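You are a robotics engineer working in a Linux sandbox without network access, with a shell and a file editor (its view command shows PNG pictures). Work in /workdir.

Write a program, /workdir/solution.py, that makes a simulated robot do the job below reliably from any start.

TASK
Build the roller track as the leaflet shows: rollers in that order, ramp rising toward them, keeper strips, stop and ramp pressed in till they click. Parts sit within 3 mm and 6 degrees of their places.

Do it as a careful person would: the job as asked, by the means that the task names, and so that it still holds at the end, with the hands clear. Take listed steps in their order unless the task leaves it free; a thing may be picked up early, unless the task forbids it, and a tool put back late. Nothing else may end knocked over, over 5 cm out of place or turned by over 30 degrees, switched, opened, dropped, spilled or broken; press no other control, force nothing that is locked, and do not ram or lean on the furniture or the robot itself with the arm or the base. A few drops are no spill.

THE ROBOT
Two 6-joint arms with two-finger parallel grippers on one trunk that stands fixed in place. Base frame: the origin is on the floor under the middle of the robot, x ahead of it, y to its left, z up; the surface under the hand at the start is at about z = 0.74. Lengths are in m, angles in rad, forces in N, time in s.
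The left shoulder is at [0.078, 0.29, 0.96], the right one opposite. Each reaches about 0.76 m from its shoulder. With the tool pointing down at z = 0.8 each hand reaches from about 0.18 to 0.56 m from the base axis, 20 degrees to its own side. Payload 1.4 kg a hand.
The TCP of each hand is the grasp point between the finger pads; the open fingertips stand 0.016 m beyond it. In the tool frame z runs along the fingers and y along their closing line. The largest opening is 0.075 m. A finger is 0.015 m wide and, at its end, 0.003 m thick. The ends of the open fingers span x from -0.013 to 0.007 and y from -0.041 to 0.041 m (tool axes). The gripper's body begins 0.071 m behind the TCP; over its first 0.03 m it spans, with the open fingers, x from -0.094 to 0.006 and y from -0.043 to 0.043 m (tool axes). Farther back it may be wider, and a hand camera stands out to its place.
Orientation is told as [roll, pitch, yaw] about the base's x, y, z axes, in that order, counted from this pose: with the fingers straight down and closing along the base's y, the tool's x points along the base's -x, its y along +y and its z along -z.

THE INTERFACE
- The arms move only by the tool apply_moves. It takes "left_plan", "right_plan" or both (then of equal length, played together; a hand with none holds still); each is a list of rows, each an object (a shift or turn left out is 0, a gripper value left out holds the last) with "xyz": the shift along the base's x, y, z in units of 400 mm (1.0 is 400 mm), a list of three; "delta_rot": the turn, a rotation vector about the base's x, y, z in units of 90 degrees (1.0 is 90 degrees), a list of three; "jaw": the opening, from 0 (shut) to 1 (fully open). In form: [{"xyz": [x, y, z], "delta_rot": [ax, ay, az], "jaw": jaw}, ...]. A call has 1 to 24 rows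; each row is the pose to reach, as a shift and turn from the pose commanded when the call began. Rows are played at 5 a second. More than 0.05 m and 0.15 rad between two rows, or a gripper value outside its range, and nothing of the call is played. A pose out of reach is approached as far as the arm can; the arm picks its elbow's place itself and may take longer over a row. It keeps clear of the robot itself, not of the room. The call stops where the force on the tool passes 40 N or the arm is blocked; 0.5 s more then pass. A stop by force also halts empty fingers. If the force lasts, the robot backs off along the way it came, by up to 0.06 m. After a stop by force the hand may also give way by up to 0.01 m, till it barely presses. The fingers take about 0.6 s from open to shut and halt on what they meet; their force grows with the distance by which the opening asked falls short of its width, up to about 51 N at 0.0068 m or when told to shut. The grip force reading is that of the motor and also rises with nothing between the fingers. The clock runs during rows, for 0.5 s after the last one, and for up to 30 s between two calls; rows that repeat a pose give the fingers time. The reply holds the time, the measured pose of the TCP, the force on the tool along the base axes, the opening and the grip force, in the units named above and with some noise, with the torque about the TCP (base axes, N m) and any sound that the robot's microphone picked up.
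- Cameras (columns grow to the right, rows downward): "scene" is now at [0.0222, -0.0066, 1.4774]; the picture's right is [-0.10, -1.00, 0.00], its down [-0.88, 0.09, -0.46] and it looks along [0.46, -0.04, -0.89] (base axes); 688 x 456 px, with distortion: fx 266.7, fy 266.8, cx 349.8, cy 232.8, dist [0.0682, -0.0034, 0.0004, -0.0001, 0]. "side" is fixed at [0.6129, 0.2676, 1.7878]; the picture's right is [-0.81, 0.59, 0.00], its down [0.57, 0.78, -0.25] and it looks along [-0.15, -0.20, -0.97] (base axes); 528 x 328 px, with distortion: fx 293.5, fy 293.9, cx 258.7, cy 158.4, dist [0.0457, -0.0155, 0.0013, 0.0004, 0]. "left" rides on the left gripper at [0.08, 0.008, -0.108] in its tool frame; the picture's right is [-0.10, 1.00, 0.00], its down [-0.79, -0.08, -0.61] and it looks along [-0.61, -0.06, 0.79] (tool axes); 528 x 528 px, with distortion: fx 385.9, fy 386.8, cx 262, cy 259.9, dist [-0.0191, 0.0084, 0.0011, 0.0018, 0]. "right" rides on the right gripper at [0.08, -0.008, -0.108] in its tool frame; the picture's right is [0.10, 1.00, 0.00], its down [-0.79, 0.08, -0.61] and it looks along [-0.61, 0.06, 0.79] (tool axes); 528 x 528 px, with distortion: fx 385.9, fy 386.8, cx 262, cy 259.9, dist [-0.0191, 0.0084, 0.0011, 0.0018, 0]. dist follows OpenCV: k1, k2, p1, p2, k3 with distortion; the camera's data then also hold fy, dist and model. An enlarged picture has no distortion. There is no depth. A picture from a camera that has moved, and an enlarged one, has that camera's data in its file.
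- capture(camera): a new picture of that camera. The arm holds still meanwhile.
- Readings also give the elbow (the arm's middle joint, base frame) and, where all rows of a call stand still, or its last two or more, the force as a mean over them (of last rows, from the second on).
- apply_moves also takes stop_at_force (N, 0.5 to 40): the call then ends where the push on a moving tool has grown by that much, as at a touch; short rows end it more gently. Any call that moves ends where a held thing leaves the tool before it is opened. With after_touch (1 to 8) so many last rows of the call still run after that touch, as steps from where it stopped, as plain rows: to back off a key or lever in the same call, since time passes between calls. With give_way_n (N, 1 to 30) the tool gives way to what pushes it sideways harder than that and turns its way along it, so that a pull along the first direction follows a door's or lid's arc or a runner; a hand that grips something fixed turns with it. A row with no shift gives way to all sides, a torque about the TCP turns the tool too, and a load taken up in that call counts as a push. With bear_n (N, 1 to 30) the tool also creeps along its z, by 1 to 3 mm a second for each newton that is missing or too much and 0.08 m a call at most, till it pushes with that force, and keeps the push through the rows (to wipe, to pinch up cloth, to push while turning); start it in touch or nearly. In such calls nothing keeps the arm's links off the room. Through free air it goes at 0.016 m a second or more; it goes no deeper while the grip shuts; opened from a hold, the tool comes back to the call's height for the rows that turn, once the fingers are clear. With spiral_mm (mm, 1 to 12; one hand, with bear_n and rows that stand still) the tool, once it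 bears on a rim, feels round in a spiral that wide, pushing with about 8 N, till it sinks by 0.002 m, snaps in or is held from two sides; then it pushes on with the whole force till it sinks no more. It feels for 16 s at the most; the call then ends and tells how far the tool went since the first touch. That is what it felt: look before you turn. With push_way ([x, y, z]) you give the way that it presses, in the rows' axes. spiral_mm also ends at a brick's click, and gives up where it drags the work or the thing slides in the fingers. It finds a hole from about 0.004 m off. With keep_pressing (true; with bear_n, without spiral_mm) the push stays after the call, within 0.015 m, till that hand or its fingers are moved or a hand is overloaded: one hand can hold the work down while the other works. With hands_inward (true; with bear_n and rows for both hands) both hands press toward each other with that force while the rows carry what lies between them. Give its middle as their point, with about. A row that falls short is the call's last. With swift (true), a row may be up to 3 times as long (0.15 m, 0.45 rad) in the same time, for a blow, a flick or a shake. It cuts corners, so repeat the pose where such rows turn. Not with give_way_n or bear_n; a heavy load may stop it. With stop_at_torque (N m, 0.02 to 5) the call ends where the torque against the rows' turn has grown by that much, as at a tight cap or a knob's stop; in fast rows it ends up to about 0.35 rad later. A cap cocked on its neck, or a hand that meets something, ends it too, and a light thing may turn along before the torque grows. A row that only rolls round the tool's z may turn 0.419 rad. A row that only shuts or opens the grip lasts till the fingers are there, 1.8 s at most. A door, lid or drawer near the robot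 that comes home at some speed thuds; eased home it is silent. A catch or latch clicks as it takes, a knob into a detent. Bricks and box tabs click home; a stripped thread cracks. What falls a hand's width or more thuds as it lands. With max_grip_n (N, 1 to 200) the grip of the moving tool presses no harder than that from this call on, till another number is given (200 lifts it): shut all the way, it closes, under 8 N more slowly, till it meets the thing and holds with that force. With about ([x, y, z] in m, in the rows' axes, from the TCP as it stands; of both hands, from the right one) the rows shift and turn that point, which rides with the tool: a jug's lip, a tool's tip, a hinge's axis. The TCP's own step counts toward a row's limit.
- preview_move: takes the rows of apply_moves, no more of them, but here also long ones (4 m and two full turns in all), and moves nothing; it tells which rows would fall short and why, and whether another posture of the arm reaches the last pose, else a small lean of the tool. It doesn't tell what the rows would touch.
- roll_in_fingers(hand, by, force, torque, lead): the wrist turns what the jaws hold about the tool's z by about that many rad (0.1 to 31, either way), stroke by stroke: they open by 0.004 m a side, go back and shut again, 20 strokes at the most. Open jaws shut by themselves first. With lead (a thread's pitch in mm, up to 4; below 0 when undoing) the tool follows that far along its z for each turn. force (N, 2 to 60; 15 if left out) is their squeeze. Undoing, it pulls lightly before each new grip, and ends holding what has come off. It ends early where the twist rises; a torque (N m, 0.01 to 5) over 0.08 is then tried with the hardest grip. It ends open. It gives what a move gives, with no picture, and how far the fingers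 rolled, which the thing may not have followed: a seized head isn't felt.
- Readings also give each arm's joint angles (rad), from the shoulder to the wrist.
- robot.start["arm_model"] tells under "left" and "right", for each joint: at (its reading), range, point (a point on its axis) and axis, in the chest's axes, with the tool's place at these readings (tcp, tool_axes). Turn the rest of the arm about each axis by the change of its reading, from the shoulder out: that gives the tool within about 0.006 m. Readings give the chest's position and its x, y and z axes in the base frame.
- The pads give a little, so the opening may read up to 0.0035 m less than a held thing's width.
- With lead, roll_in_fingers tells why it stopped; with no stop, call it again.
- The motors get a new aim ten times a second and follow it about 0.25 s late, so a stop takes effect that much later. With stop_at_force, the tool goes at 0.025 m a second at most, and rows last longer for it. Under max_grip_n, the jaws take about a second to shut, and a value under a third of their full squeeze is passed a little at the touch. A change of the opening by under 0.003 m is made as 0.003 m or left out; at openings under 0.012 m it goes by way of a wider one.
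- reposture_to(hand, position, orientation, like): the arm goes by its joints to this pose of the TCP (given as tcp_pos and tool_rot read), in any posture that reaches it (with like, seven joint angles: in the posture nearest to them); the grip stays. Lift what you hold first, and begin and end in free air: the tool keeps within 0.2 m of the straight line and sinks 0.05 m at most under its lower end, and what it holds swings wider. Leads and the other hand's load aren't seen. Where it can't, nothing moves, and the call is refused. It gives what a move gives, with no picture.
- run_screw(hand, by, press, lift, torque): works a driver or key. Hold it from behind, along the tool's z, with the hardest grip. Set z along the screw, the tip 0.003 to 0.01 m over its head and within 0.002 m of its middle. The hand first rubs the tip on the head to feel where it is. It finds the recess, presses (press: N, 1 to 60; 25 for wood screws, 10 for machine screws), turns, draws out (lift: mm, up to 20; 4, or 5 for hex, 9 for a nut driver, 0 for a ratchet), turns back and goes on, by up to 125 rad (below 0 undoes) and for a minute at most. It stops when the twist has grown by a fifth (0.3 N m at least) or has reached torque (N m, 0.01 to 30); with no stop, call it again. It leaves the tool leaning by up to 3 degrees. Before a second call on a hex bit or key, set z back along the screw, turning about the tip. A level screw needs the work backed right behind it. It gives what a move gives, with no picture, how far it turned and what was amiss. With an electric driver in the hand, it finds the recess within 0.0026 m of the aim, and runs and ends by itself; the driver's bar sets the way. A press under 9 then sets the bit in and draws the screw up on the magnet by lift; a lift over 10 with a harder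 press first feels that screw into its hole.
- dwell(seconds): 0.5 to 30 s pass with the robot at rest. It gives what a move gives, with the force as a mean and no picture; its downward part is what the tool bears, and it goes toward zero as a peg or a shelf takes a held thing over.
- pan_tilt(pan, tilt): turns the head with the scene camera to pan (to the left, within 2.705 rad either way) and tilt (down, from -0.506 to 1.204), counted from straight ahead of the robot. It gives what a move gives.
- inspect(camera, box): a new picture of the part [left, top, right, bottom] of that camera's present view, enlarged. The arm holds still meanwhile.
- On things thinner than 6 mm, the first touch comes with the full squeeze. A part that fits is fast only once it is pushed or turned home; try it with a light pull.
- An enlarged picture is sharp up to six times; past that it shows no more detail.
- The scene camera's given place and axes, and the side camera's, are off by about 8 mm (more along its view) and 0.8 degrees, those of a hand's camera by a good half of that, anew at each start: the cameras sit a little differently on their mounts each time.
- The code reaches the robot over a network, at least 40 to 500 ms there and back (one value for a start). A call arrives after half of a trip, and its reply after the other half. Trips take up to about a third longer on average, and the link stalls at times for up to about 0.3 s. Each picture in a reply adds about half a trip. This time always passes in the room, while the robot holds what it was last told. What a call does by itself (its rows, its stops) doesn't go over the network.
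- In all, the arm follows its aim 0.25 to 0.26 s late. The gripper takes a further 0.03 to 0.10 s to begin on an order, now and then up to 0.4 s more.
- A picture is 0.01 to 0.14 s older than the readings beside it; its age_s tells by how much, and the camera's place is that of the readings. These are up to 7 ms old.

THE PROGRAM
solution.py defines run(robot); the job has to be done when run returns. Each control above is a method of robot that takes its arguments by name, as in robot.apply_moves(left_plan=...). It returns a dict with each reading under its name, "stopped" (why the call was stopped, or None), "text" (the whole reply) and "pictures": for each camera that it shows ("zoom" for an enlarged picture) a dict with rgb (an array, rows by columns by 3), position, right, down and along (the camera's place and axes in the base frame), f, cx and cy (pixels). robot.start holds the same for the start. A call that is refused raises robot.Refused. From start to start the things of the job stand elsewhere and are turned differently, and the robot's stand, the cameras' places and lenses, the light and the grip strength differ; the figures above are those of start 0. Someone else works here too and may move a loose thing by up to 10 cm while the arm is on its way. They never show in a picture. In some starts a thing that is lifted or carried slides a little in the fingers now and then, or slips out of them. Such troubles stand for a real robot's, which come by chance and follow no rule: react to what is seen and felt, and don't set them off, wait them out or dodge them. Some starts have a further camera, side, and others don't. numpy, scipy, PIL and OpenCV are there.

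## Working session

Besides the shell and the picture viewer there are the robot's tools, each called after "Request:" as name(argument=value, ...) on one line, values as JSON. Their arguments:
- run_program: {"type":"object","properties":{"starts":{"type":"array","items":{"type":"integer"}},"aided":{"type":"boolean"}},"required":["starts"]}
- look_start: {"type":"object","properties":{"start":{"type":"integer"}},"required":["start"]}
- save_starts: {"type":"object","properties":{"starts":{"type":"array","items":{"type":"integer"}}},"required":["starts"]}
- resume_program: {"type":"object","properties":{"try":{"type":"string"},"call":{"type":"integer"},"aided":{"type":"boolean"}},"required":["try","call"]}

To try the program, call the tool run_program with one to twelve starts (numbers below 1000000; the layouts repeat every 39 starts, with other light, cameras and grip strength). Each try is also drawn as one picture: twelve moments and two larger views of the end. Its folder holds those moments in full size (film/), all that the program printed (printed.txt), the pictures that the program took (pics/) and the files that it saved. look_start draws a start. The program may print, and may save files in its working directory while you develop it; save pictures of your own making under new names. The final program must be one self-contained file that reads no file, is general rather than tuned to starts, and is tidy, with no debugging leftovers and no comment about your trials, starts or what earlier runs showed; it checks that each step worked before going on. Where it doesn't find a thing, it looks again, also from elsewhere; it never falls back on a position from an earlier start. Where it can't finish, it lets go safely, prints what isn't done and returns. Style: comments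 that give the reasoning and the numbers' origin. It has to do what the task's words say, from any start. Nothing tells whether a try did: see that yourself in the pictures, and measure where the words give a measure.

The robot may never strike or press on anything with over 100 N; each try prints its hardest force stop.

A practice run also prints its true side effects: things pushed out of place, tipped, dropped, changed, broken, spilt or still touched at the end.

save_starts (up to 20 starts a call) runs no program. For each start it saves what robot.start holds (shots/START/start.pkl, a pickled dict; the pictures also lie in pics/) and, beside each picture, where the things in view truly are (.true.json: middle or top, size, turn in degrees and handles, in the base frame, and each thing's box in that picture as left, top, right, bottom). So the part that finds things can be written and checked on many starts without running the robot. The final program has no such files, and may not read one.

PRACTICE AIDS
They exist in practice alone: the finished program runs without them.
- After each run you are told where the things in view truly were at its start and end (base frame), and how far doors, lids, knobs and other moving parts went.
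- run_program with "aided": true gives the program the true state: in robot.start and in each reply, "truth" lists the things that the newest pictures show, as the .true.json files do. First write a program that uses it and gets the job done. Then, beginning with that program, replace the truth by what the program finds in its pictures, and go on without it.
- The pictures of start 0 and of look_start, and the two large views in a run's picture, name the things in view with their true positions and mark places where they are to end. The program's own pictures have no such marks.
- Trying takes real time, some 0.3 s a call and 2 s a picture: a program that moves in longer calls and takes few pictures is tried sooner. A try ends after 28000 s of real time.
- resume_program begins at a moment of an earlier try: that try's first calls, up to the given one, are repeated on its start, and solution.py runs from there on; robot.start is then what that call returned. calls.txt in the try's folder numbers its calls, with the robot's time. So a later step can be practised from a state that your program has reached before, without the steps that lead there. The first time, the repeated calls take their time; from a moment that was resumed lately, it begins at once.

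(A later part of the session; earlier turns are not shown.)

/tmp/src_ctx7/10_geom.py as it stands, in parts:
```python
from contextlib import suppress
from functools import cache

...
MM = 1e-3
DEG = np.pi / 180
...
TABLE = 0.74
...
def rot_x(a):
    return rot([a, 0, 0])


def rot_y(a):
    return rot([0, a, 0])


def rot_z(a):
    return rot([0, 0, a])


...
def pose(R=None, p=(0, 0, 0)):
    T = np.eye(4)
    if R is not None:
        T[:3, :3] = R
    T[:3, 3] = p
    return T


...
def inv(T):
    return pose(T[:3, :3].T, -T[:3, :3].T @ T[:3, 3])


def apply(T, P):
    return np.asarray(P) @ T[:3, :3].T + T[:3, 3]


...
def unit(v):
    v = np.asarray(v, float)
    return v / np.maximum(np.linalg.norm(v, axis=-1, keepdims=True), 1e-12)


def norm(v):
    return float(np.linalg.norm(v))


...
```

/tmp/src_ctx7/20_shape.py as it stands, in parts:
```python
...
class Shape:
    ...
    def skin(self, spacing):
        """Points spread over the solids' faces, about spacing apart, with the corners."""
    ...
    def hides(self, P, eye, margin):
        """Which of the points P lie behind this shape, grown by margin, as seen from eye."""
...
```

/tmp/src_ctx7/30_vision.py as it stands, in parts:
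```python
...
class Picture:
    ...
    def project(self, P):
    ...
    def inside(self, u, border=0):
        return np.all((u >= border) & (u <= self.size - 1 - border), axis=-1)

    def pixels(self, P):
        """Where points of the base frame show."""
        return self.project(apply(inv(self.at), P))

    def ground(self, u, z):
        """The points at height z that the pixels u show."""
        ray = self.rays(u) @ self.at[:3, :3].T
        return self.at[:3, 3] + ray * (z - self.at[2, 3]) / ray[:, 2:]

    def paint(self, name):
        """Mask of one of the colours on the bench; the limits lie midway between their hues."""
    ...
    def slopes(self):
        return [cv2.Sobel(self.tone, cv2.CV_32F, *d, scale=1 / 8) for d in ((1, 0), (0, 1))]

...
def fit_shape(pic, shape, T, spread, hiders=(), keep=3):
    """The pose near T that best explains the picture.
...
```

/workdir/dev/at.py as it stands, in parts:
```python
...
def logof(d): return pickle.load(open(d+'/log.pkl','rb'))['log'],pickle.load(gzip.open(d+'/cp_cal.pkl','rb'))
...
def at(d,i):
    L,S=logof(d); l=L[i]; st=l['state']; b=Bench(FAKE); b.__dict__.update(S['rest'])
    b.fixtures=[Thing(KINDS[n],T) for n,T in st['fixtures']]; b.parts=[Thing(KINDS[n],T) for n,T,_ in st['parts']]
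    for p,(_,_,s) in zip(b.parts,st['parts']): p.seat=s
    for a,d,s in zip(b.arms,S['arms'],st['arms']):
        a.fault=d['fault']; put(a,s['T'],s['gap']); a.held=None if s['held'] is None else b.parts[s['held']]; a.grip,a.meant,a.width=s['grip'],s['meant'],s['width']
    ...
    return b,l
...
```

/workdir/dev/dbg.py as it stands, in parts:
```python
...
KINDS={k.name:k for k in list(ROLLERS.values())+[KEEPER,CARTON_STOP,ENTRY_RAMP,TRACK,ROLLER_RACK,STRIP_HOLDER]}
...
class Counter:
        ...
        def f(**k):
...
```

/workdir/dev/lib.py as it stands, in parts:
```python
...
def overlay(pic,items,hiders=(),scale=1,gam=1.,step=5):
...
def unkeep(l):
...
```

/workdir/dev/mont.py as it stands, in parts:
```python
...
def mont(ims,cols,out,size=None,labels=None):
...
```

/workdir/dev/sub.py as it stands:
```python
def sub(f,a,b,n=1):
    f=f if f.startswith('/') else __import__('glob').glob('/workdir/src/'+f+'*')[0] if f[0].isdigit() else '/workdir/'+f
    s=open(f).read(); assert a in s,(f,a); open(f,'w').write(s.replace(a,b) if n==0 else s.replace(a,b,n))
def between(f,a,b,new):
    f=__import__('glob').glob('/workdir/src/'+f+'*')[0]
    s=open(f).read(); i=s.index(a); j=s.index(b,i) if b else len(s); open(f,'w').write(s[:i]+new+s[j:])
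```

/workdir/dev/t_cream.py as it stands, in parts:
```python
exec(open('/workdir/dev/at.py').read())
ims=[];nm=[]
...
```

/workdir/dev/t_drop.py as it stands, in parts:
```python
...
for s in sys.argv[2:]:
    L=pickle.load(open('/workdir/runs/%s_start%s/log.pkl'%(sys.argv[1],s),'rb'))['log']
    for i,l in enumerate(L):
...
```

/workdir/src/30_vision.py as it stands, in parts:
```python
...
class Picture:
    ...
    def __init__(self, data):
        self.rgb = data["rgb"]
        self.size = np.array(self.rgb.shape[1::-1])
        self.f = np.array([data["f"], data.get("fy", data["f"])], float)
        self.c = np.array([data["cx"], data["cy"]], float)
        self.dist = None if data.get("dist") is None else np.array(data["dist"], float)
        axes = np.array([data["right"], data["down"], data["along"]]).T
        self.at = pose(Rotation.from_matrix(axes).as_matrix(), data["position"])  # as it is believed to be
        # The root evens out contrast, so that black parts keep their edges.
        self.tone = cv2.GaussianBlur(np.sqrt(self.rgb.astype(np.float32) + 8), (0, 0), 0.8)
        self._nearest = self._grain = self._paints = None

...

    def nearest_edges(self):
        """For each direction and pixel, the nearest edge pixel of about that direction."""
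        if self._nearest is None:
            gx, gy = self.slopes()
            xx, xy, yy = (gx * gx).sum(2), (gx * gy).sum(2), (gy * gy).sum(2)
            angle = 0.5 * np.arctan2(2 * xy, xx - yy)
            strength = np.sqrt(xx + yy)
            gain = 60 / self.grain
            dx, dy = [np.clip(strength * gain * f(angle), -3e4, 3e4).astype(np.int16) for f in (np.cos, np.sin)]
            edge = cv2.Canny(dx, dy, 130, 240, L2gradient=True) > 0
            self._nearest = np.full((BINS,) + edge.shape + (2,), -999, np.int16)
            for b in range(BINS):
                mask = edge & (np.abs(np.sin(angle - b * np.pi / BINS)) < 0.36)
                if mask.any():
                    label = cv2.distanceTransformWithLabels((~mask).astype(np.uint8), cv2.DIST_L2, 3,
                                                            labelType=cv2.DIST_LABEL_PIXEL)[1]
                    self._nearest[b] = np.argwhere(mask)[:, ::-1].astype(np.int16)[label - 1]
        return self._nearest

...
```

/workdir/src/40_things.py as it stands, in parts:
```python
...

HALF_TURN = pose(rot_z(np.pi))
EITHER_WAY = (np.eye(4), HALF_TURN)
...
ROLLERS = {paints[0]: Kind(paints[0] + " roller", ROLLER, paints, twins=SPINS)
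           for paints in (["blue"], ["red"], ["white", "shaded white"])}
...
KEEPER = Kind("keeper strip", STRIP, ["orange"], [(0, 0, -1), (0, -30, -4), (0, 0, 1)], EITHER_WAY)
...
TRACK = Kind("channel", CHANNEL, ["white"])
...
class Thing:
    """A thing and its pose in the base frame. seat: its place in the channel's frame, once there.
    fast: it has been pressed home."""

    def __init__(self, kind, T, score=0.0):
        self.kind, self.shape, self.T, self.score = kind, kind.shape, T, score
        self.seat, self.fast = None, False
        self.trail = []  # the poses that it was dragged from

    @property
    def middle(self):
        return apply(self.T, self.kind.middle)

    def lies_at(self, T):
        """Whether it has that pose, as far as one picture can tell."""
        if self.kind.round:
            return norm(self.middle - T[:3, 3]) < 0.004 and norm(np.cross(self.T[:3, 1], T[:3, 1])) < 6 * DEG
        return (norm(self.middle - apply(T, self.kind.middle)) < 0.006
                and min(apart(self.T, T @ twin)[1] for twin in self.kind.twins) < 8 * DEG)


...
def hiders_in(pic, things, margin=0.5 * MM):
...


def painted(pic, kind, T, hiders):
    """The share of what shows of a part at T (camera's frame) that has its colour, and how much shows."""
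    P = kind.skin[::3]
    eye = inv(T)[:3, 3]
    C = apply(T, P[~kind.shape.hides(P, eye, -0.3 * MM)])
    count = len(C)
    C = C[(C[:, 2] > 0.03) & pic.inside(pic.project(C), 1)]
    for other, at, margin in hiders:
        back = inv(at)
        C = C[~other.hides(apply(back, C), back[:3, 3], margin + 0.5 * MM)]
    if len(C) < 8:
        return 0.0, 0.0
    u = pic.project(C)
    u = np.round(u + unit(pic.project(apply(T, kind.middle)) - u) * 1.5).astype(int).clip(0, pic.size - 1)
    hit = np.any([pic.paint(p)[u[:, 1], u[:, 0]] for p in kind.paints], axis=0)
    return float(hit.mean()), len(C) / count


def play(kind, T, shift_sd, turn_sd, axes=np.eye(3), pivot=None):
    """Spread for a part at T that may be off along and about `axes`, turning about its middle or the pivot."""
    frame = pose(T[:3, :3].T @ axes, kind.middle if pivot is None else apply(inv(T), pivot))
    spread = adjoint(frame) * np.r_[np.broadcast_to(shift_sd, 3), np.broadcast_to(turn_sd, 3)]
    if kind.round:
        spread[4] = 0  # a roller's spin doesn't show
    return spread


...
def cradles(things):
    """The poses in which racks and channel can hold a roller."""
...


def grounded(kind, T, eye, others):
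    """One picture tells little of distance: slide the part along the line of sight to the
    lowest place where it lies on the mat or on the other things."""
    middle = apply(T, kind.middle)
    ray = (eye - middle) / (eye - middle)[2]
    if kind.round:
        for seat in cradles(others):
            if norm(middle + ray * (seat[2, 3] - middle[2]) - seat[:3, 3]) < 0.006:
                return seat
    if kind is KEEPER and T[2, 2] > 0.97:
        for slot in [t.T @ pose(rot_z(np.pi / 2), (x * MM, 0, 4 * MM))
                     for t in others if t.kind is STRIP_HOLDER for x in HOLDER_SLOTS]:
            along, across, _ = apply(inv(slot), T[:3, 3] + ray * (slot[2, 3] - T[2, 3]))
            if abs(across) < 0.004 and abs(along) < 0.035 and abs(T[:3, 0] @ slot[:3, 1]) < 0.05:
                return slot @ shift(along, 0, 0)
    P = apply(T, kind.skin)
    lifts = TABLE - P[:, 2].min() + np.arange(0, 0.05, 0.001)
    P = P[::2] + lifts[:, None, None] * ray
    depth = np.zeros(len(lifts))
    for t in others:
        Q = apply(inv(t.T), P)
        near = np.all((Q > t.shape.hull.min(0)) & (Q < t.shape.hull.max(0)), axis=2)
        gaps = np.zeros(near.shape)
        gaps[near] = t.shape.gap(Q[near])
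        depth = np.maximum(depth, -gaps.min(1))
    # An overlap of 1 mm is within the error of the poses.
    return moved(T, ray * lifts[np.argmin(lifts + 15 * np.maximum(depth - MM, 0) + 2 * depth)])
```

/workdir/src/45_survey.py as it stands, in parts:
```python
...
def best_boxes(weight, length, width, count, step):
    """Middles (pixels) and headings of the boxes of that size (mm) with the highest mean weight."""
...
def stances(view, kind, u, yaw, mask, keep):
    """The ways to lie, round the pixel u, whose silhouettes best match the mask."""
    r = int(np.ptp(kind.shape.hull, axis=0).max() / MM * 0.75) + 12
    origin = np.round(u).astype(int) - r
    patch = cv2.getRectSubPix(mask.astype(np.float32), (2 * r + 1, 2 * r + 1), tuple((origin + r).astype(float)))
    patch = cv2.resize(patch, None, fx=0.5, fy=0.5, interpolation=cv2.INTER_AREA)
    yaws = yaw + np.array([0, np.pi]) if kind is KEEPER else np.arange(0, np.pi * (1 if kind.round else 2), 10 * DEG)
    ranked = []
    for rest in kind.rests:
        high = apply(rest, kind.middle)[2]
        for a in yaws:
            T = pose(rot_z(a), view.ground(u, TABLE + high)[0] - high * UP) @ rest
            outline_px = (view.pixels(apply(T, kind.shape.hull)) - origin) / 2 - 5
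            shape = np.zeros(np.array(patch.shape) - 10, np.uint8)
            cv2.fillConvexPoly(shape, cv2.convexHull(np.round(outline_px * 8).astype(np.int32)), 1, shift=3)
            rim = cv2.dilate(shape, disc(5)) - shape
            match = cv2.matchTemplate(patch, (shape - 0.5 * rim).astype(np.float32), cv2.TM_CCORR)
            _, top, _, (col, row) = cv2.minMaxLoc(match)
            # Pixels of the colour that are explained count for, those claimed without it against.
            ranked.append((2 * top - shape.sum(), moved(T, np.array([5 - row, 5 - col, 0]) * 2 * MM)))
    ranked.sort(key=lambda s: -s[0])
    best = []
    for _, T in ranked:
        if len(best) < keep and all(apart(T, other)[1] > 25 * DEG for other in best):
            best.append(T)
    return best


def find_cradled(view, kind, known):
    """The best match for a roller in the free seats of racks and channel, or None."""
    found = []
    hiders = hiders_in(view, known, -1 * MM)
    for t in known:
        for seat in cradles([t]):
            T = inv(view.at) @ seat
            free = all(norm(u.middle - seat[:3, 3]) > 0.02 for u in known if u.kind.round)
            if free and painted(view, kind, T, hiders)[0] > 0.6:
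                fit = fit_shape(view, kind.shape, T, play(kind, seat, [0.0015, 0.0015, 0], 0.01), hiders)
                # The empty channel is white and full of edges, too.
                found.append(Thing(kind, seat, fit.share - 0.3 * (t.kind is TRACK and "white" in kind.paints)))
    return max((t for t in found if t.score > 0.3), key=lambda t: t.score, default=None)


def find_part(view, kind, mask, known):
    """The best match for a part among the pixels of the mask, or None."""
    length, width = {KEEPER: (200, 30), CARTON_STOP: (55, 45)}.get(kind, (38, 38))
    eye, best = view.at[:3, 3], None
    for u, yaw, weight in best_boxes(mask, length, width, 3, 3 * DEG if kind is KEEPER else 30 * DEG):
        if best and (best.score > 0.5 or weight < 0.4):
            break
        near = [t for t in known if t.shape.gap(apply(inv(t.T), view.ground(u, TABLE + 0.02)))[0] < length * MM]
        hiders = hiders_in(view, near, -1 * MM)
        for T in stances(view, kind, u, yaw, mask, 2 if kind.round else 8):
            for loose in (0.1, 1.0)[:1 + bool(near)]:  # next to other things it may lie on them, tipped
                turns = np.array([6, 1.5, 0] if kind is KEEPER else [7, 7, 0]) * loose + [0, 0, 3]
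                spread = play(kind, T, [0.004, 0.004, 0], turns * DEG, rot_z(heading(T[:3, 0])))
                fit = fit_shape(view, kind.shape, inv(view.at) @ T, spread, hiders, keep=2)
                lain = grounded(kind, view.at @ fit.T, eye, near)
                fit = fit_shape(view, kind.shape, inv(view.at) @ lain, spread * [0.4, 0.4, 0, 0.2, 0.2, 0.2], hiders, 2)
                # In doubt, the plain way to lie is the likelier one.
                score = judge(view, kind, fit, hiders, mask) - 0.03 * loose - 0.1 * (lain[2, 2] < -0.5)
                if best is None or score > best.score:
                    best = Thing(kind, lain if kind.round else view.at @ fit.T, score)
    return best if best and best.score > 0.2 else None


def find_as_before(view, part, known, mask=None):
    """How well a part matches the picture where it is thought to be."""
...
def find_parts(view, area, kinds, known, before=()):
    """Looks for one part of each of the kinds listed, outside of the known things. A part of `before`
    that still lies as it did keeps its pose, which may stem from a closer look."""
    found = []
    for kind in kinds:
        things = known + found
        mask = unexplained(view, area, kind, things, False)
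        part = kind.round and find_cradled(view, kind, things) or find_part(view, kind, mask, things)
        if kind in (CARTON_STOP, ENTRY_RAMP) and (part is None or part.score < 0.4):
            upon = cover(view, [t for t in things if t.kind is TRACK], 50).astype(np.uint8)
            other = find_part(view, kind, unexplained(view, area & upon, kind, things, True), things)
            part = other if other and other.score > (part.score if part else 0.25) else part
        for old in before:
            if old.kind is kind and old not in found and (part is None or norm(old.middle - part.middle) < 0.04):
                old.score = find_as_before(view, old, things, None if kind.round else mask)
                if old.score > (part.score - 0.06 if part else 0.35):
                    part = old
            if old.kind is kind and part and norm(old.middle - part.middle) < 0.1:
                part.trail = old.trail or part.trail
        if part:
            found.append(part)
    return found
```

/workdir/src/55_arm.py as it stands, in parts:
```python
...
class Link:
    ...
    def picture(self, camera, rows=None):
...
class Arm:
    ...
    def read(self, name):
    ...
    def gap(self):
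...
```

View /tmp/m.png

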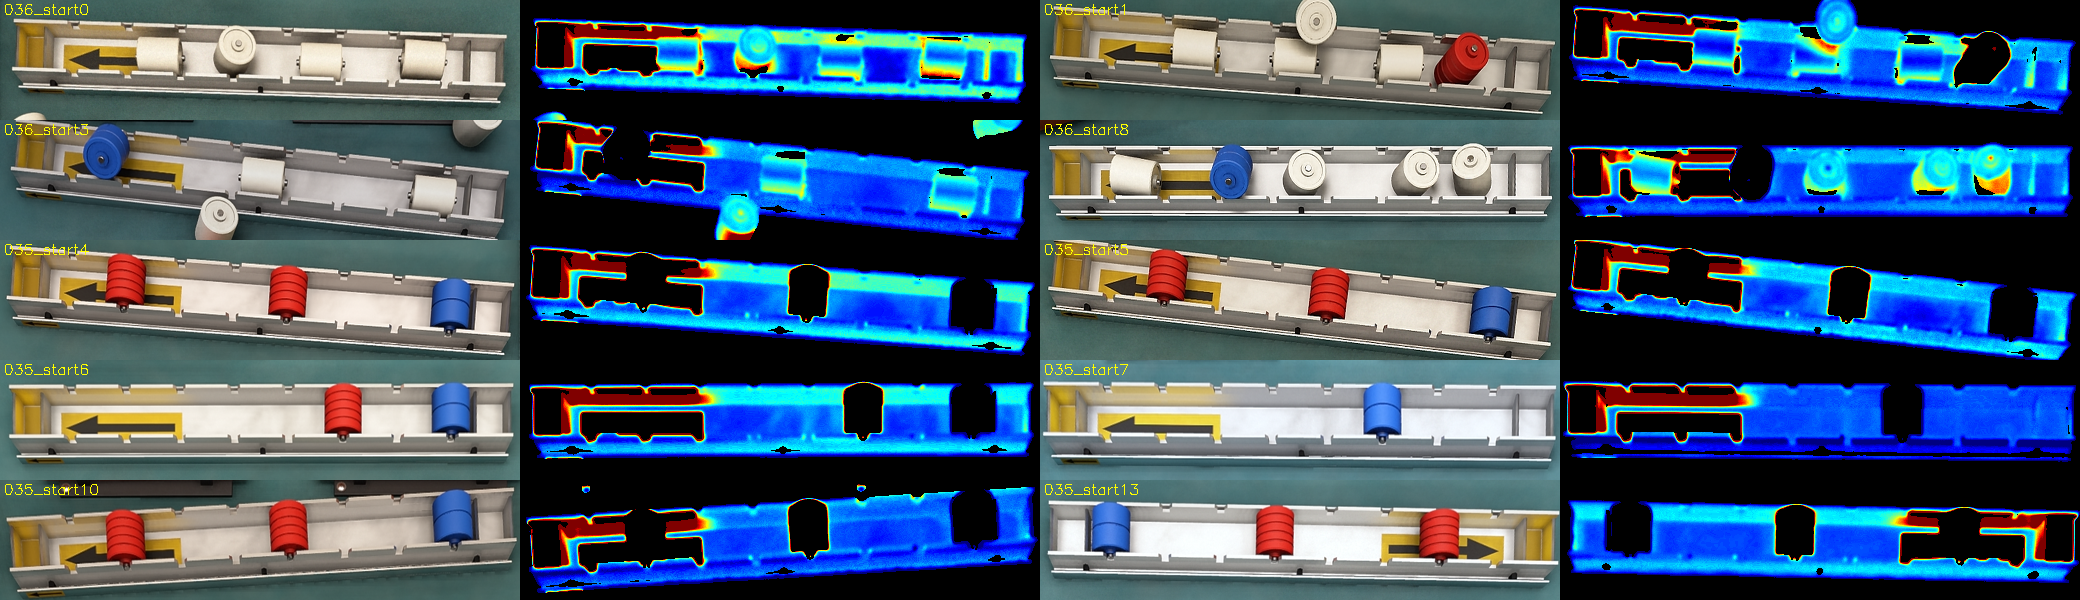

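```bash
cd /workdir && python3 - <<'EOF'
exec(open('dev/sub.py').read())
sub('40','''HALF_TURN = pose(rot_z(np.pi))''','''# A fallen roller lies flat, or propped up on something, or askew on its axle's end (4 mm over 14 mm).
TUMBLES = [rot_z(yaw * DEG) @ rot_x(tilt * DEG) for tilt, step in ((0, 30), (28, 30), (52, 60), (74, 60))
           for yaw in range(0, 360 if tilt else 180, step)]
HALF_TURN = pose(rot_z(np.pi))''')
sub('40','''            if norm(middle + ray * (seat[2, 3] - middle[2]) - seat[:3, 3]) < 0.006:''','''            if norm(middle + ray * (seat[2, 3] - middle[2]) - seat[:3, 3]) < 0.006 and abs(T[:3, 1] @ seat[:3, 1]) > 0.98:''')
sub('45','''yaw + np.array([0, np.pi]) if kind is KEEPER else np.arange(0, np.pi * (1 if kind.round else 2), 10 * DEG)''','''yaw + np.array([0, np.pi]) if kind is KEEPER else np.arange(0, 360, 10) * DEG''')
between('45','''                # The empty channel is white and full of edges, too.''','''def find_part(view''','''                # The empty channel is white and full of edges, too.
                found.append((fit.share - 0.3 * (t.kind is TRACK and "white" in kind.paints), Thing(kind, seat, fit.share)))
    return max((f for f in found if f[0] > 0.3), key=lambda f: f[0], default=(0, None))[1]


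def find_fallen(view, kind, mask, known):
    """The best match for a roller that lies anyhow, or None. In the channel only its edges betray a white one."""
    places = [(view.ground(u, TABLE + 0.025)[0], (5, 5, 0), rot_z(0)) for u, _, _ in best_boxes(mask, 38, 38, 2, 30 * DEG)]
    for channel in [t for t in known if t.kind is TRACK and "white" in kind.paints]:
        places += [(apply(channel.T, [x, 0, 0.028]), (13, 4, 0), channel.T[:3, :3]) for x in np.arange(-0.2, 0.21, 0.04)]
    best = Thing(kind, None, 0.3)
    for middle, leeway, axes in places:
        near = [t for t in known if t.shape.gap(apply(inv(t.T), middle[None]))[0] < 0.06]
        if best.score > 0.75 or any(t.kind.round and norm(t.middle - middle) < 0.015 for t in near):
            continue
        hiders, fits = hiders_in(view, near, -1 * MM), []
        for R in TUMBLES:
            T = pose(axes @ R, middle)
            fits.append(fit_shape(view, kind.shape, inv(view.at) @ T, play(kind, T, np.multiply(leeway, MM), 8 * DEG, axes), hiders, 2))
        for fit in sorted(fits, key=lambda f: -f.share * min(1, f.seen / 100))[:3]:
            T = grounded(kind, upright(view.at @ fit.T), view.at[:3, 3], near)
            fit = fit_shape(view, kind.shape, inv(view.at) @ T, play(kind, T, [0.0015, 0.0015, 0], 3 * DEG), hiders, 2)
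            score = fit.share * painted(view, kind, fit.T, hiders)[0] ** 0.5 * min(1, fit.seen / 100)
            if score > best.score and all(norm(t.middle - T[:3, 3]) > 0.03 for t in near if t.kind.round):
                best = Thing(kind, T, score)
    return None if best.T is None else best


''')
sub('45','''2 if kind.round else 8):''','''8):''')
sub('45','''Thing(kind, lain if kind.round else view.at @ fit.T, score)''','''Thing(kind, view.at @ fit.T, score)''')
sub('45','''        part = kind.round and find_cradled(view, kind, things) or find_part(view, kind, mask, things)
''','''        part = find_cradled(view, kind, things) if kind.round else find_part(view, kind, mask, things)
        if kind.round and (part is None or part.score < 0.62):
            other = find_fallen(view, kind, mask, things)
            part = other if other and other.score > (part.score + 0.05 if part else 0) else part
''')
sub('40','''def grounded(''','''def upright(T):
    """A roller's pose with the spin that brings its z axis highest; its grasps count from there."""
    return T @ pose(rot_y(np.arctan2(T[2, 0], T[2, 2])))


def grounded(''')
EOF
cat > dev/t_fallen.py <<'EOF'
exec(open('/workdir/dev/at.py').read())
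import time
ims=[];nm=[]
for s in sys.argv[2:]:
    d='runs/%s_start%s'%(sys.argv[1],s); L=logof(d)[0]; prev=[]
    for i,l in enumerate(L):
        if l['tag']!='view' or 'drop' not in l: continue
        b,_=at(d,i); v=unkeep(l); T0=L[i-1]['items'][0][1]; kind=KINDS[L[i-1]['items'][0][0]]
        known=b.fixtures+[p for p in b.parts if not p.kind.round or p.middle[2]<TABLE+.0235 and any(norm(p.middle-c[:3,3])<.003 for c in cradles(b.fixtures[1:]))]
        rest=[p for p in b.parts if p not in known]; t0=time.time()
        found=find_parts(v,b.area,[p.kind for p in rest],known)
        out=[]
        for p in found:
            tr=min([t for t in l['truth'] if 'roller' in t['name']],key=lambda t:norm(np.subtract(t['centre'],p.middle)))
            out.append('%s %.2f %s t%.0f'%(p.kind.name[0],p.score,np.round((p.middle-tr['centre'])*1e3).astype(int),abs(np.arcsin(p.T[2,1]))/DEG))
        fp=find_parts(v,b.area,[ROLLERS['white']],known+found) if len(rest) in(1,3) else []
        print(s,i,len(rest),'%.0fs'%(time.time()-t0),' | '.join(out),'FP',[round(p.score,2) for p in fp],flush=True)
    u=v.pixels(b.channel.middle).astype(int)
    ims.append(overlay(v,[(p.shape,inv(v.at)@p.T) for p in found],[],scale=2,gam=.9,step=3)[2*u[1]-200:2*u[1]+220,2*u[0]-560:2*u[0]+560]); nm.append(s)
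mont(ims,1,'/tmp/m%s.png'%sys.argv[2],None,nm)
EOF
(python3 dev/t_fallen.py 036 0 1 > /tmp/a.txt 2>&1 &  python3 dev/t_fallen.py 036 3 8 > /tmp/b.txt 2>&1; wait); cat /tmp/a.txt /tmp/b.txt
```

```text
0 29 1 12s w 0.80 [1 5 0] t1 FP [np.float64(0.77)]
0 33 2 6s w 0.83 [-1  5  1] t2 | w 0.82 [0 5 1] t8 FP []
0 37 3 11s w 0.83 [-1  5  1] t2 | w 0.83 [6 7 8] t11 | w 0.84 [1 5 1] t7 FP [np.float64(0.76)]
0 41 4 11s w 0.83 [-1  5  1] t2 | w 0.79 [5 5 9] t15 | w 0.81 [1 5 0] t1 | w 0.78 [-7  8 36] t24 FP []
0 45 5 15s w 0.82 [-1  5  1] t2 | w 0.88 [0 5 0] t1 | w 0.76 [1 5 0] t75 | w 0.79 [1 5 0] t1 | w 0.79 [2 5 0] t0 FP []
1 29 1 5s w 0.86 [10 -6  1] t1 FP [np.float64(0.82)]
1 33 2 4s w 0.80 [ 7 -7  1] t2 | w 0.77 [-14  -9  34] t11 FP []
1 37 3 11s w 0.80 [ 7 -7  1] t2 | w 0.79 [-5 -6 39] t12 | w 0.88 [ 7 -6  1] t2 FP [np.float64(0.79)]
1 41 4 10s w 0.81 [ 21  -9 -21] t58 | w 0.82 [12 -5  9] t7 | w 0.84 [ 8 -6  0] t0 | w 0.89 [ 8 -6  0] t1 FP []
1 45 5 6s r 0.90 [ 8 -7  0] t76 | w 0.64 [ 9 17 -2] t0 | w 0.89 [ 25  -9 -26] t53 | w 0.83 [ 7 -7  1] t2 | w 0.90 [ 8 -4 -1] t7 FP []
3 29 1 13s w 0.76 [  1 -10   0] t1 FP [np.float64(0.77)]
3 33 2 7s w 0.83 [ -3 -10   0] t0 | w 0.78 [-14 -12  35] t0 FP []
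3 37 3 12s w 0.92 [-4 -9  2] t75 | w 0.83 [ -3 -10   0] t0 | w 0.76 [-14 -12  35] t1 FP [np.float64(0.86)]
3 41 4 7s w 0.84 [ -5 -10   0] t75 | w 0.92 [-4 -9  2] t75 | w 0.84 [ -3 -10   0] t0 | w 0.76 [-14 -12  35] t0 FP []
3 45 5 8s b 0.83 [ 4 -7 -9] t41 | w 0.84 [ -5 -10   0] t75 | w 0.92 [-4 -9  2] t75 | w 0.83 [ -3 -10   0] t0 | w 0.85 [-5 -9  0] t1 FP []
8 29 1 2s w 0.79 [ 4 -1  0] t1 FP [np.float64(0.72)]
8 33 2 2s w 0.80 [ 4 -1  0] t1 | w 0.67 [ 4 22  4] t0 FP []
8 37 3 12s w 0.79 [ 4 -1  0] t1 | w 0.68 [ 4 22  4] t0 | w 0.80 [ 8 -9  3] t66 FP [np.float64(0.85)]
8 41 4 7s w 0.78 [ 3 -1  0] t2 | w 0.68 [ 4 22  4] t0 | w 0.79 [3 0 0] t76 | w 0.81 [ 8 -9  3] t66 FP []
8 45 5 12s b 0.91 [ 6  0 -6] t44 | w 0.77 [ 1 -2  6] t33 | w 0.78 [3 0 0] t76 | w 0.78 [ 8 -8  3] t66 | w 0.85 [ 2 -1  0] t76 FP []
```

```bash
cd /workdir && cat > dev/t_fp.py <<'EOF'
exec(open('/workdir/dev/at.py').read())
ims=[];nm=[]
for a in sys.argv[1:]:
    s,i=a.split(':'); d='runs/036_start'+s; b,l=at(d,int(i)); v=unkeep(l)
    known=b.fixtures+[p for p in b.parts if not p.kind.round or p.middle[2]<TABLE+.0235 and any(norm(p.middle-c[:3,3])<.003 for c in cradles(b.fixtures[1:]))]
    rest=[p.kind for p in b.parts if p not in known]
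    for p in find_parts(v,b.area,rest+[ROLLERS['white']],known):
        u=v.pixels(p.middle).astype(int)
        ims.append(overlay(v,[(p.shape,inv(v.at)@p.T)],hiders_in(v,[b.channel],-MM),scale=3,gam=.9,step=3)[3*u[1]-150:3*u[1]+150,3*u[0]-150:3*u[0]+150]); nm.append('%s %.2f'%(a,p.score))
mont(ims,6,'/tmp/m.png',None,nm)
EOF
python3 dev/t_fp.py 0:29 1:33 3:37 8:33
```

```text
(no output)
```

View /tmp/m.png

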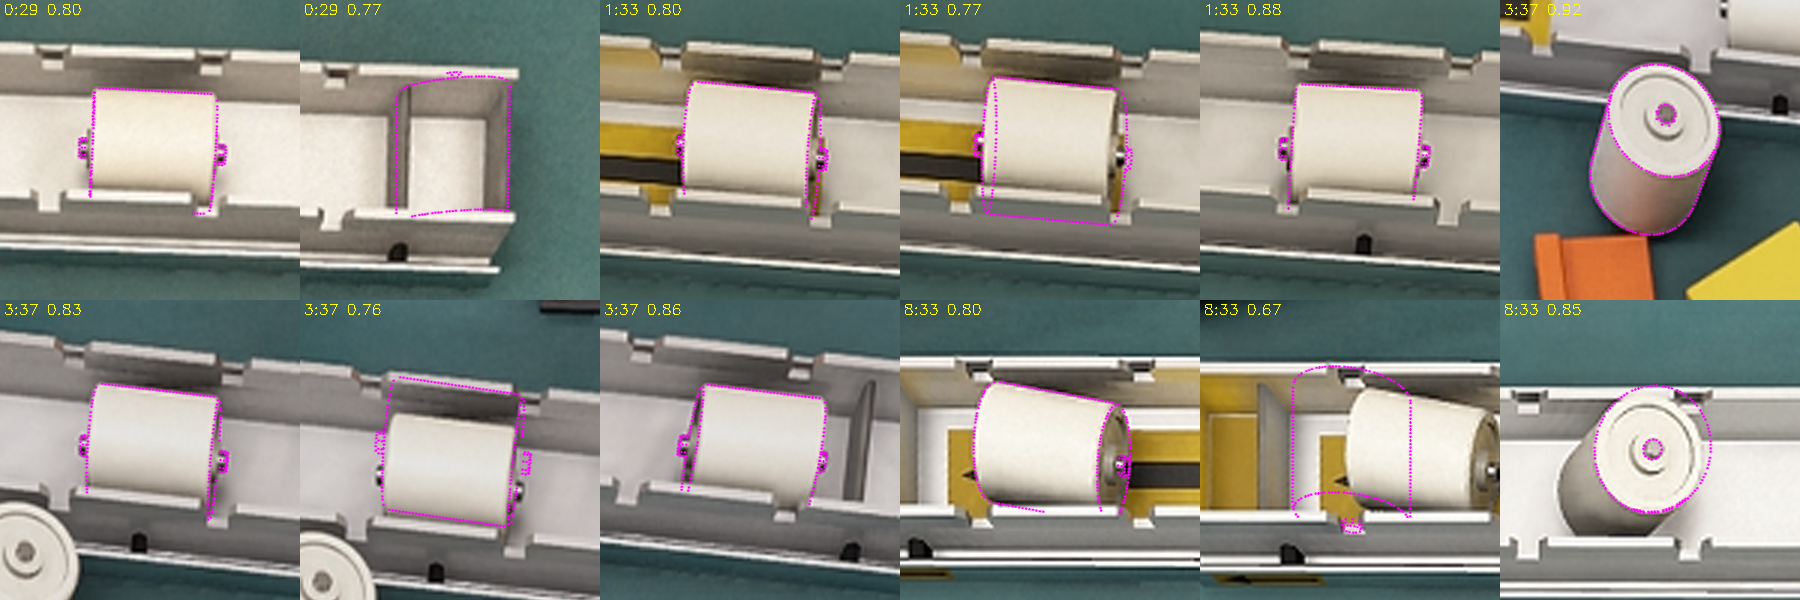

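```bash
cd /workdir && python3 - <<'EOF'
exec(open('dev/sub.py').read())
between('40','def painted(','def play(','''def unhidden(pic, C, hiders):
    """Those of the points C (camera's frame) that show in the picture."""
    C = C[(C[:, 2] > 0.03) & pic.inside(pic.project(C), 1)]
    for other, at, margin in hiders:
        back = inv(at)
        C = C[~other.hides(apply(back, C), back[:3, 3], margin + 0.5 * MM)]
    return C


def painted(pic, kind, T, hiders):
    """The share of what shows of a part at T (camera's frame) that has its colour, and how much shows."""
    P = kind.skin[::3]
    P = P[~kind.shape.hides(P, inv(T)[:3, 3], -0.3 * MM)]
    C = unhidden(pic, apply(T, P), hiders)
    if len(C) < 8:
        return 0.0, 0.0
    u = pic.project(C)
    u = np.round(u + unit(pic.project(apply(T, kind.middle)) - u) * 1.5).astype(int).clip(0, pic.size - 1)
    hit = np.any([pic.paint(p)[u[:, 1], u[:, 0]] for p in kind.paints], axis=0)
    return float(hit.mean()), len(C) / len(P)


DRUM = np.array([rot_y(a * DEG) @ [0.018, y * MM, 0] for a in range(0, 360, 8) for y in range(-15, 16, 2)])


def sleek(pic, kind, T, hiders):
    """From 0 to 1, how free of edges a white roller's drum is. The white channel has edges enough for a
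    roller's outline almost anywhere, but there others cross it."""
    if kind is not ROLLERS["white"]:
        return 1.0
    P = DRUM[(unit(DRUM * [1, 0, 1]) * unit(inv(T)[:3, 3] - DRUM)).sum(1) > 0.42]
    C = unhidden(pic, apply(T, P), [(shape, at, margin + 2.5 * MM) for shape, at, margin in hiders])
    u = np.round(pic.project(C)).astype(int)
    crossed = (pic.steepness[u[:, 1], u[:, 0]] > 0.3).sum()
    return float(np.exp(-4 * (crossed + 2) / (len(C) + 10)))


''')
sub('30','self._nearest = self._grain = self._paints = None','self._nearest = self._paints = None')
between('30','''    @property
    def grain''','''    def nearest_edges''','''    @cached_property
    def steepness(self):
        gx, gy = self.slopes()
        return np.sqrt((gx * gx + gy * gy).sum(2))

    @cached_property
    def grain(self):
        """The slope that noise and the mat's mottle give; an edge must stand out of it."""
        return max(0.035, float(np.percentile(self.steepness[::3, ::3], 40)))

''')
sub('10','import cache','import cache, cached_property')
EOF
head -20 src/10_geom.py; cat > dev/t_sleek.py <<'EOF'
exec(open('/workdir/dev/at.py').read())
def stats(pic,T,hiders):
    P = DRUM[(unit(DRUM * [1, 0, 1]) * unit(inv(T)[:3, 3] - DRUM)).sum(1) > 0.42]
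    C = unhidden(pic, apply(T, P), [(shape, at, margin + 2.5 * MM) for shape, at, margin in hiders])
    u = np.round(pic.project(C)).astype(int); g=pic.steepness[u[:,1],u[:,0]]
    return len(C),np.round(np.percentile(g,[50,75,90,97]),2) if len(C) else 0
for a in sys.argv[1:]:
    s,i=a.split(':'); d='runs/036_start'+s; b,l=at(d,int(i)); v=unkeep(l)
    known=b.fixtures+[p for p in b.parts if not p.kind.round or p.middle[2]<TABLE+.0235 and any(norm(p.middle-c[:3,3])<.003 for c in cradles(b.fixtures[1:]))]
    rest=[p.kind for p in b.parts if p not in known]
    for p in find_parts(v,b.area,rest+[ROLLERS['white']],known): print(a,'%.2f'%p.score,'grain %.3f'%v.grain,*stats(v,inv(v.at)@p.T,hiders_in(v,[b.channel],-MM)))
EOF
python3 dev/t_sleek.py 0:29 1:33 3:37 8:33
```

```text
from contextlib import suppress
from functools import cache, cached_property

import cv2
import numpy as np
from scipy.ndimage import distance_transform_edt
from scipy.optimize import linear_sum_assignment
from scipy.spatial import ConvexHull
from scipy.spatial.transform import Rotation

MM = 1e-3
DEG = np.pi / 180
HANDS = ("left", "right")
SIDE = {"left": 1, "right": -1}
OTHER = {"left": "right", "right": "left"}
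TABLE = 0.74
UP = np.array([0.0, 0.0, 1.0])
DOWN = np.diag([-1.0, 1.0, -1.0])  # tool axes at roll = pitch = yaw = 0


0:29 0.80 grain 0.075 192 [0.12 0.27 0.56 1.13]
0:29 0.77 grain 0.075 246 [0.27 0.58 2.26 3.38]
1:33 0.80 grain 0.048 176 [0.09 0.18 0.43 0.85]
1:33 0.77 grain 0.048 256 [0.16 0.6  1.77 2.96]
1:33 0.88 grain 0.048 176 [0.09 0.19 0.37 0.98]
3:37 0.92 grain 0.050 97 [0.31 0.38 0.54 0.69]
3:37 0.83 grain 0.050 192 [0.14 0.32 0.68 0.89]
3:37 0.76 grain 0.050 256 [0.31 0.6  1.08 2.66]
3:37 0.86 grain 0.050 197 [0.12 0.3  0.85 1.08]
8:33 0.80 grain 0.050 222 [0.11 0.45 1.48 1.92]
8:33 0.67 grain 0.050 240 [0.31 0.81 2.19 3.02]
8:33 0.85 grain 0.050 0 0
```

```bash
cd /workdir && python3 - <<'EOF'
exec(open('dev/sub.py').read())
between('30','''    @cached_property
    def steepness''','''    def nearest_edges''','''    @cached_property
    def detail(self):
        """How far each pixel stands out of its surroundings; soft shading doesn't."""
        return np.linalg.norm(self.tone - cv2.GaussianBlur(self.tone, (0, 0), 2.0), axis=2)

    @cached_property
    def grain(self):
        """The slope that noise and the mat's mottle give; an edge must stand out of it."""
        gx, gy = self.slopes()
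        return max(0.035, float(np.percentile(np.sqrt((gx * gx + gy * gy).sum(2))[::3, ::3], 40)))

''')
sub('40','pic.steepness','pic.detail')
sub('dev/t_sleek.py','pic.steepness','pic.detail')
sub('dev/t_sleek.py','[50,75,90,97]','[50,65,75,90]')
EOF
python3 dev/t_sleek.py 0:29 1:33 3:37 8:33
```

```text
0:29 0.80 grain 0.075 192 [0.09 0.15 0.25 0.37]
0:29 0.77 grain 0.075 246 [0.3  0.54 0.76 1.35]
1:33 0.80 grain 0.048 176 [0.08 0.13 0.19 0.37]
1:33 0.77 grain 0.048 256 [0.23 0.47 0.9  2.04]
1:33 0.88 grain 0.048 176 [0.06 0.1  0.16 0.31]
3:37 0.92 grain 0.050 97 [0.11 0.16 0.24 0.5 ]
3:37 0.83 grain 0.050 192 [0.09 0.13 0.19 0.69]
3:37 0.76 grain 0.050 256 [0.16 0.25 0.37 1.82]
3:37 0.86 grain 0.050 197 [0.09 0.15 0.24 0.61]
8:33 0.80 grain 0.050 222 [0.13 0.24 0.32 0.72]
8:33 0.67 grain 0.050 240 [0.36 0.69 1.13 1.78]
8:33 0.85 grain 0.050 0 0
```

```bash
cd /workdir && python3 - <<'EOF'
exec(open('dev/sub.py').read())
sub('40','''> 0.3).sum()
    return float(np.exp(-4 * (crossed + 2) / (len(C) + 10)))''','''> 0.7).sum()
    return float(np.exp(-2.5 * (crossed + 1) / (len(C) + 10)))''')
between('45','def find_cradled','def find_part(view','''def roller_score(pic, kind, fit, hiders):
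    """By edges, colour and sleekness; of two outlines that fit, the longer one explains more."""
    colour = painted(pic, kind, fit.T, hiders)[0]
    return fit.share * colour ** 0.5 * sleek(pic, kind, fit.T, hiders) * min(fit.seen / 160, 1.2) ** 0.3


def find_cradled(view, kind, known):
    """The best match for a roller in the free seats of racks and channel, or None."""
    found = []
    hiders = hiders_in(view, known, -1 * MM)
    for seat in cradles(known):
        T = inv(view.at) @ seat
        free = all(norm(t.middle - seat[:3, 3]) > 0.02 for t in known if t.kind.round)
        if free and painted(view, kind, T, hiders)[0] > 0.6:
            fit = fit_shape(view, kind.shape, T, play(kind, seat, [0.0015, 0.0015, 0], 0.01), hiders)
            found.append(Thing(kind, seat, roller_score(view, kind, fit, hiders)))
    return max((t for t in found if t.score > 0.35), key=lambda t: t.score, default=None)


def find_fallen(view, kind, mask, known):
    """The best match for a roller that lies anyhow, or None. In the channel only its edges betray a white one."""
    places = [(view.ground(u, TABLE + 0.025)[0], (5, 5, 0), rot_z(0)) for u, _, _ in best_boxes(mask, 38, 38, 2, 30 * DEG)]
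    for channel in [t for t in known if t.kind is TRACK and "white" in kind.paints]:
        places += [(apply(channel.T, [x, 0, 0.028]), (13, 4, 0), channel.T[:3, :3]) for x in np.arange(-0.2, 0.21, 0.04)]
    best = Thing(kind, None, 0.35)
    for middle, leeway, axes in places:
        near = [t for t in known if t.shape.gap(apply(inv(t.T), middle[None]))[0] < 0.06]
        if best.score > 0.85 or any(t.kind.round and norm(t.middle - middle) < 0.015 for t in near):
            continue
        hiders = hiders_in(view, near, -1 * MM)
        fits = [fit_shape(view, kind.shape, inv(view.at) @ T, play(kind, T, np.multiply(leeway, MM), 8 * DEG, axes), hiders, 2)
                for T in [pose(axes @ R, middle) for R in TUMBLES]]
        for fit in sorted(fits, key=lambda fit: -roller_score(view, kind, fit, hiders))[:4]:
            T = grounded(kind, upright(view.at @ fit.T), view.at[:3, 3], near)
            fit = fit_shape(view, kind.shape, inv(view.at) @ T, play(kind, T, [0.001, 0.001, 0], 2 * DEG), hiders, 2)
            score = roller_score(view, kind, fit, hiders) - 2 * (T[2, 3] - TABLE - 0.025)  # most fall all the way
            if score > best.score and all(norm(t.middle - T[:3, 3]) > 0.03 for t in near if t.kind.round):
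                best = Thing(kind, T, score)
    return None if best.T is None else best


''')
sub('dev/t_fallen.py',"if len(rest) in(1,3) else []","if len(rest) in(1,3,5) else []")
sub('dev/t_fallen.py',"round(p.score,2) for","round(float(p.score),2) for")
EOF
(python3 dev/t_fallen.py 036 0 1 > /tmp/a.txt 2>&1 &  python3 dev/t_fallen.py 036 3 8 > /tmp/b.txt 2>&1; wait); cat /tmp/a.txt /tmp/b.txt
```

```text
0 29 1 15s w 0.61 [1 5 0] t1 FP [0.48]
0 33 2 17s w 0.61 [2 5 0] t0 | w 0.60 [-1  5  1] t2 FP []
0 37 3 31s w 0.62 [-1  5  1] t2 | w 0.62 [2 5 0] t0 | w 0.52 [ -9 149   1] t77 FP [0.51]
0 41 4 30s w 0.62 [1 5 0] t1 | w 0.61 [-1  6  0] t1 | w 0.60 [-2 10  8] t39 | w 0.58 [0 4 0] t1 FP []
0 45 5 45s w 0.60 [1 5 0] t0 | w 0.60 [-1  5  1] t2 | w 0.59 [0 5 0] t1 | w 0.58 [-2 11  9] t39 | w 0.57 [1 5 0] t75 FP [0.46]
1 29 1 14s w 0.65 [ 6 -6  1] t2 FP [0.62]
1 33 2 14s w 0.80 [ 8 -6  0] t0 | w 0.61 [ 7 -7  1] t2 FP []
1 37 3 28s w 0.81 [ 8 -6  0] t2 | w 0.78 [ 8 -6  0] t0 | w 0.64 [ 7 -7  1] t2 FP [0.55]
1 41 4 34s w 0.80 [ 8 -6  0] t1 | w 0.68 [ 8 -6  0] t0 | w 0.62 [ 6 -5  1] t4 | w 0.57 [ 21  -9 -21] t58 FP []
1 45 5 40s r 0.88 [ 8 -7  0] t76 | w 0.78 [ 7 -6  0] t2 | w 0.69 [ 7 -7  1] t2 | w 0.68 [ 8 -6  0] t1 | w 0.68 [13 40 12] t30 FP [0.56]
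3 29 1 15s w 0.62 [  2 116   0] t10 FP [0.61]
3 33 2 15s w 0.64 [ -3 -10   0] t0 | w 0.61 [-5 -9  0] t1 FP []
3 37 3 30s w 0.78 [-4 -9  2] t75 | w 0.64 [ -3 -10   0] t0 | w 0.61 [-4 -9  0] t1 FP [0.55]
3 41 4 31s w 0.79 [-4 -9  2] t75 | w 0.78 [ -5 -10   0] t75 | w 0.63 [ -3 -10   0] t1 | w 0.58 [41  1 -1] t17 FP []
3 45 5 35s b 0.81 [ 4 -7 -9] t41 | w 0.78 [ -5 -10   0] t75 | w 0.73 [-4 -9  2] t75 | w 0.64 [ -3 -10   0] t0 | w 0.53 [-5 -9  0] t1 FP [0.49]
8 29 1 15s w 0.61 [ 4 -1  0] t1 FP [0.49]
8 33 2 14s w 0.62 [ 9 -8  2] t67 | w 0.61 [ 4 -1  0] t1 FP []
8 37 3 26s w 0.64 [ 2 -1  0] t76 | w 0.61 [ 2 -1  0] t75 | w 0.60 [ 4 -1  0] t1 FP [0.47]
8 41 4 26s w 0.62 [ 4 -1  0] t1 | w 0.61 [ 2 -1  0] t76 | w 0.61 [ 2 -1  0] t75 | w 0.59 [ 4 -1  0] t75 FP []
8 45 5 32s b 0.88 [ 7  0 -7] t45 | w 0.63 [ 2 -1  0] t76 | w 0.61 [ 2 -1  0] t75 | w 0.60 [ 4 -1  0] t1 | w 0.59 [ 2 -2  0] t80 FP [0.44]
```

```bash
cd /workdir && cat > dev/t_fp.py <<'EOF'
exec(open('/workdir/dev/at.py').read())
ims=[];nm=[]
for a in sys.argv[1:]:
    s,i=a.split(':'); d='runs/036_start'+s; b,l=at(d,int(i)); v=unkeep(l)
    known=b.fixtures+[p for p in b.parts if not p.kind.round or p.middle[2]<TABLE+.0235 and any(norm(p.middle-c[:3,3])<.003 for c in cradles(b.fixtures[1:]))]
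    rest=[p.kind for p in b.parts if p not in known]
    for p in find_parts(v,b.area,rest+[ROLLERS['white']],known):
        u=v.pixels(p.middle).astype(int); H=hiders_in(v,[b.channel],-MM); f=fit_shape(v,p.shape,inv(v.at)@p.T,play(p.kind,p.T,[.001,.001,0],2*DEG),H,2)
        print(a,'%.2f share %.2f col %.2f sleek %.2f seen %.0f'%(p.score,f.share,painted(v,p.kind,f.T,H)[0],sleek(v,p.kind,f.T,H),f.seen),np.round(apply(inv(b.channel.T),p.middle)*1e3))
        ims.append(overlay(v,[(p.shape,inv(v.at)@p.T)],H,scale=3,gam=.9,step=3)[3*u[1]-120:3*u[1]+120,3*u[0]-120:3*u[0]+120]); nm.append('%s %.2f'%(a,p.score))
mont(ims,6,'/tmp/m.png',None,nm)
EOF
python3 dev/t_fp.py 0:29 1:29 3:29 8:29 0:37
```

```text
0:29 0.61 share 0.80 col 1.00 sleek 0.82 seen 124 [59. -3. 21.]
0:29 0.48 share 0.58 col 1.00 sleek 0.91 seen 108 [179.  -4.  21.]
1:29 0.65 share 0.88 col 0.89 sleek 0.78 seen 153 [-101.    4.   22.]
1:29 0.62 share 0.64 col 1.00 sleek 0.98 seen 148 [53. -9. 19.]
3:29 0.62 share 0.66 col 1.00 sleek 0.96 seen 149 [45. -9. 21.]
3:29 0.61 share 0.86 col 0.99 sleek 0.77 seen 120 [169.  -3.  21.]
8:29 0.61 share 0.87 col 0.88 sleek 0.77 seen 145 [-159.    0.   21.]
8:29 0.49 share 0.70 col 1.00 sleek 0.78 seen 115 [221.  -0.  26.]
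0:37 0.62 share 0.93 col 0.81 sleek 0.71 seen 178 [-220.  -87.   19.]
0:37 0.62 share 0.81 col 1.00 sleek 0.81 seen 124 [59. -3. 21.]
0:37 0.52 share 0.60 col 1.00 sleek 0.95 seen 119 [221.   2.  24.]
0:37 0.51 share 0.87 col 0.93 sleek 0.63 seen 160 [-100.    3.   29.]
```

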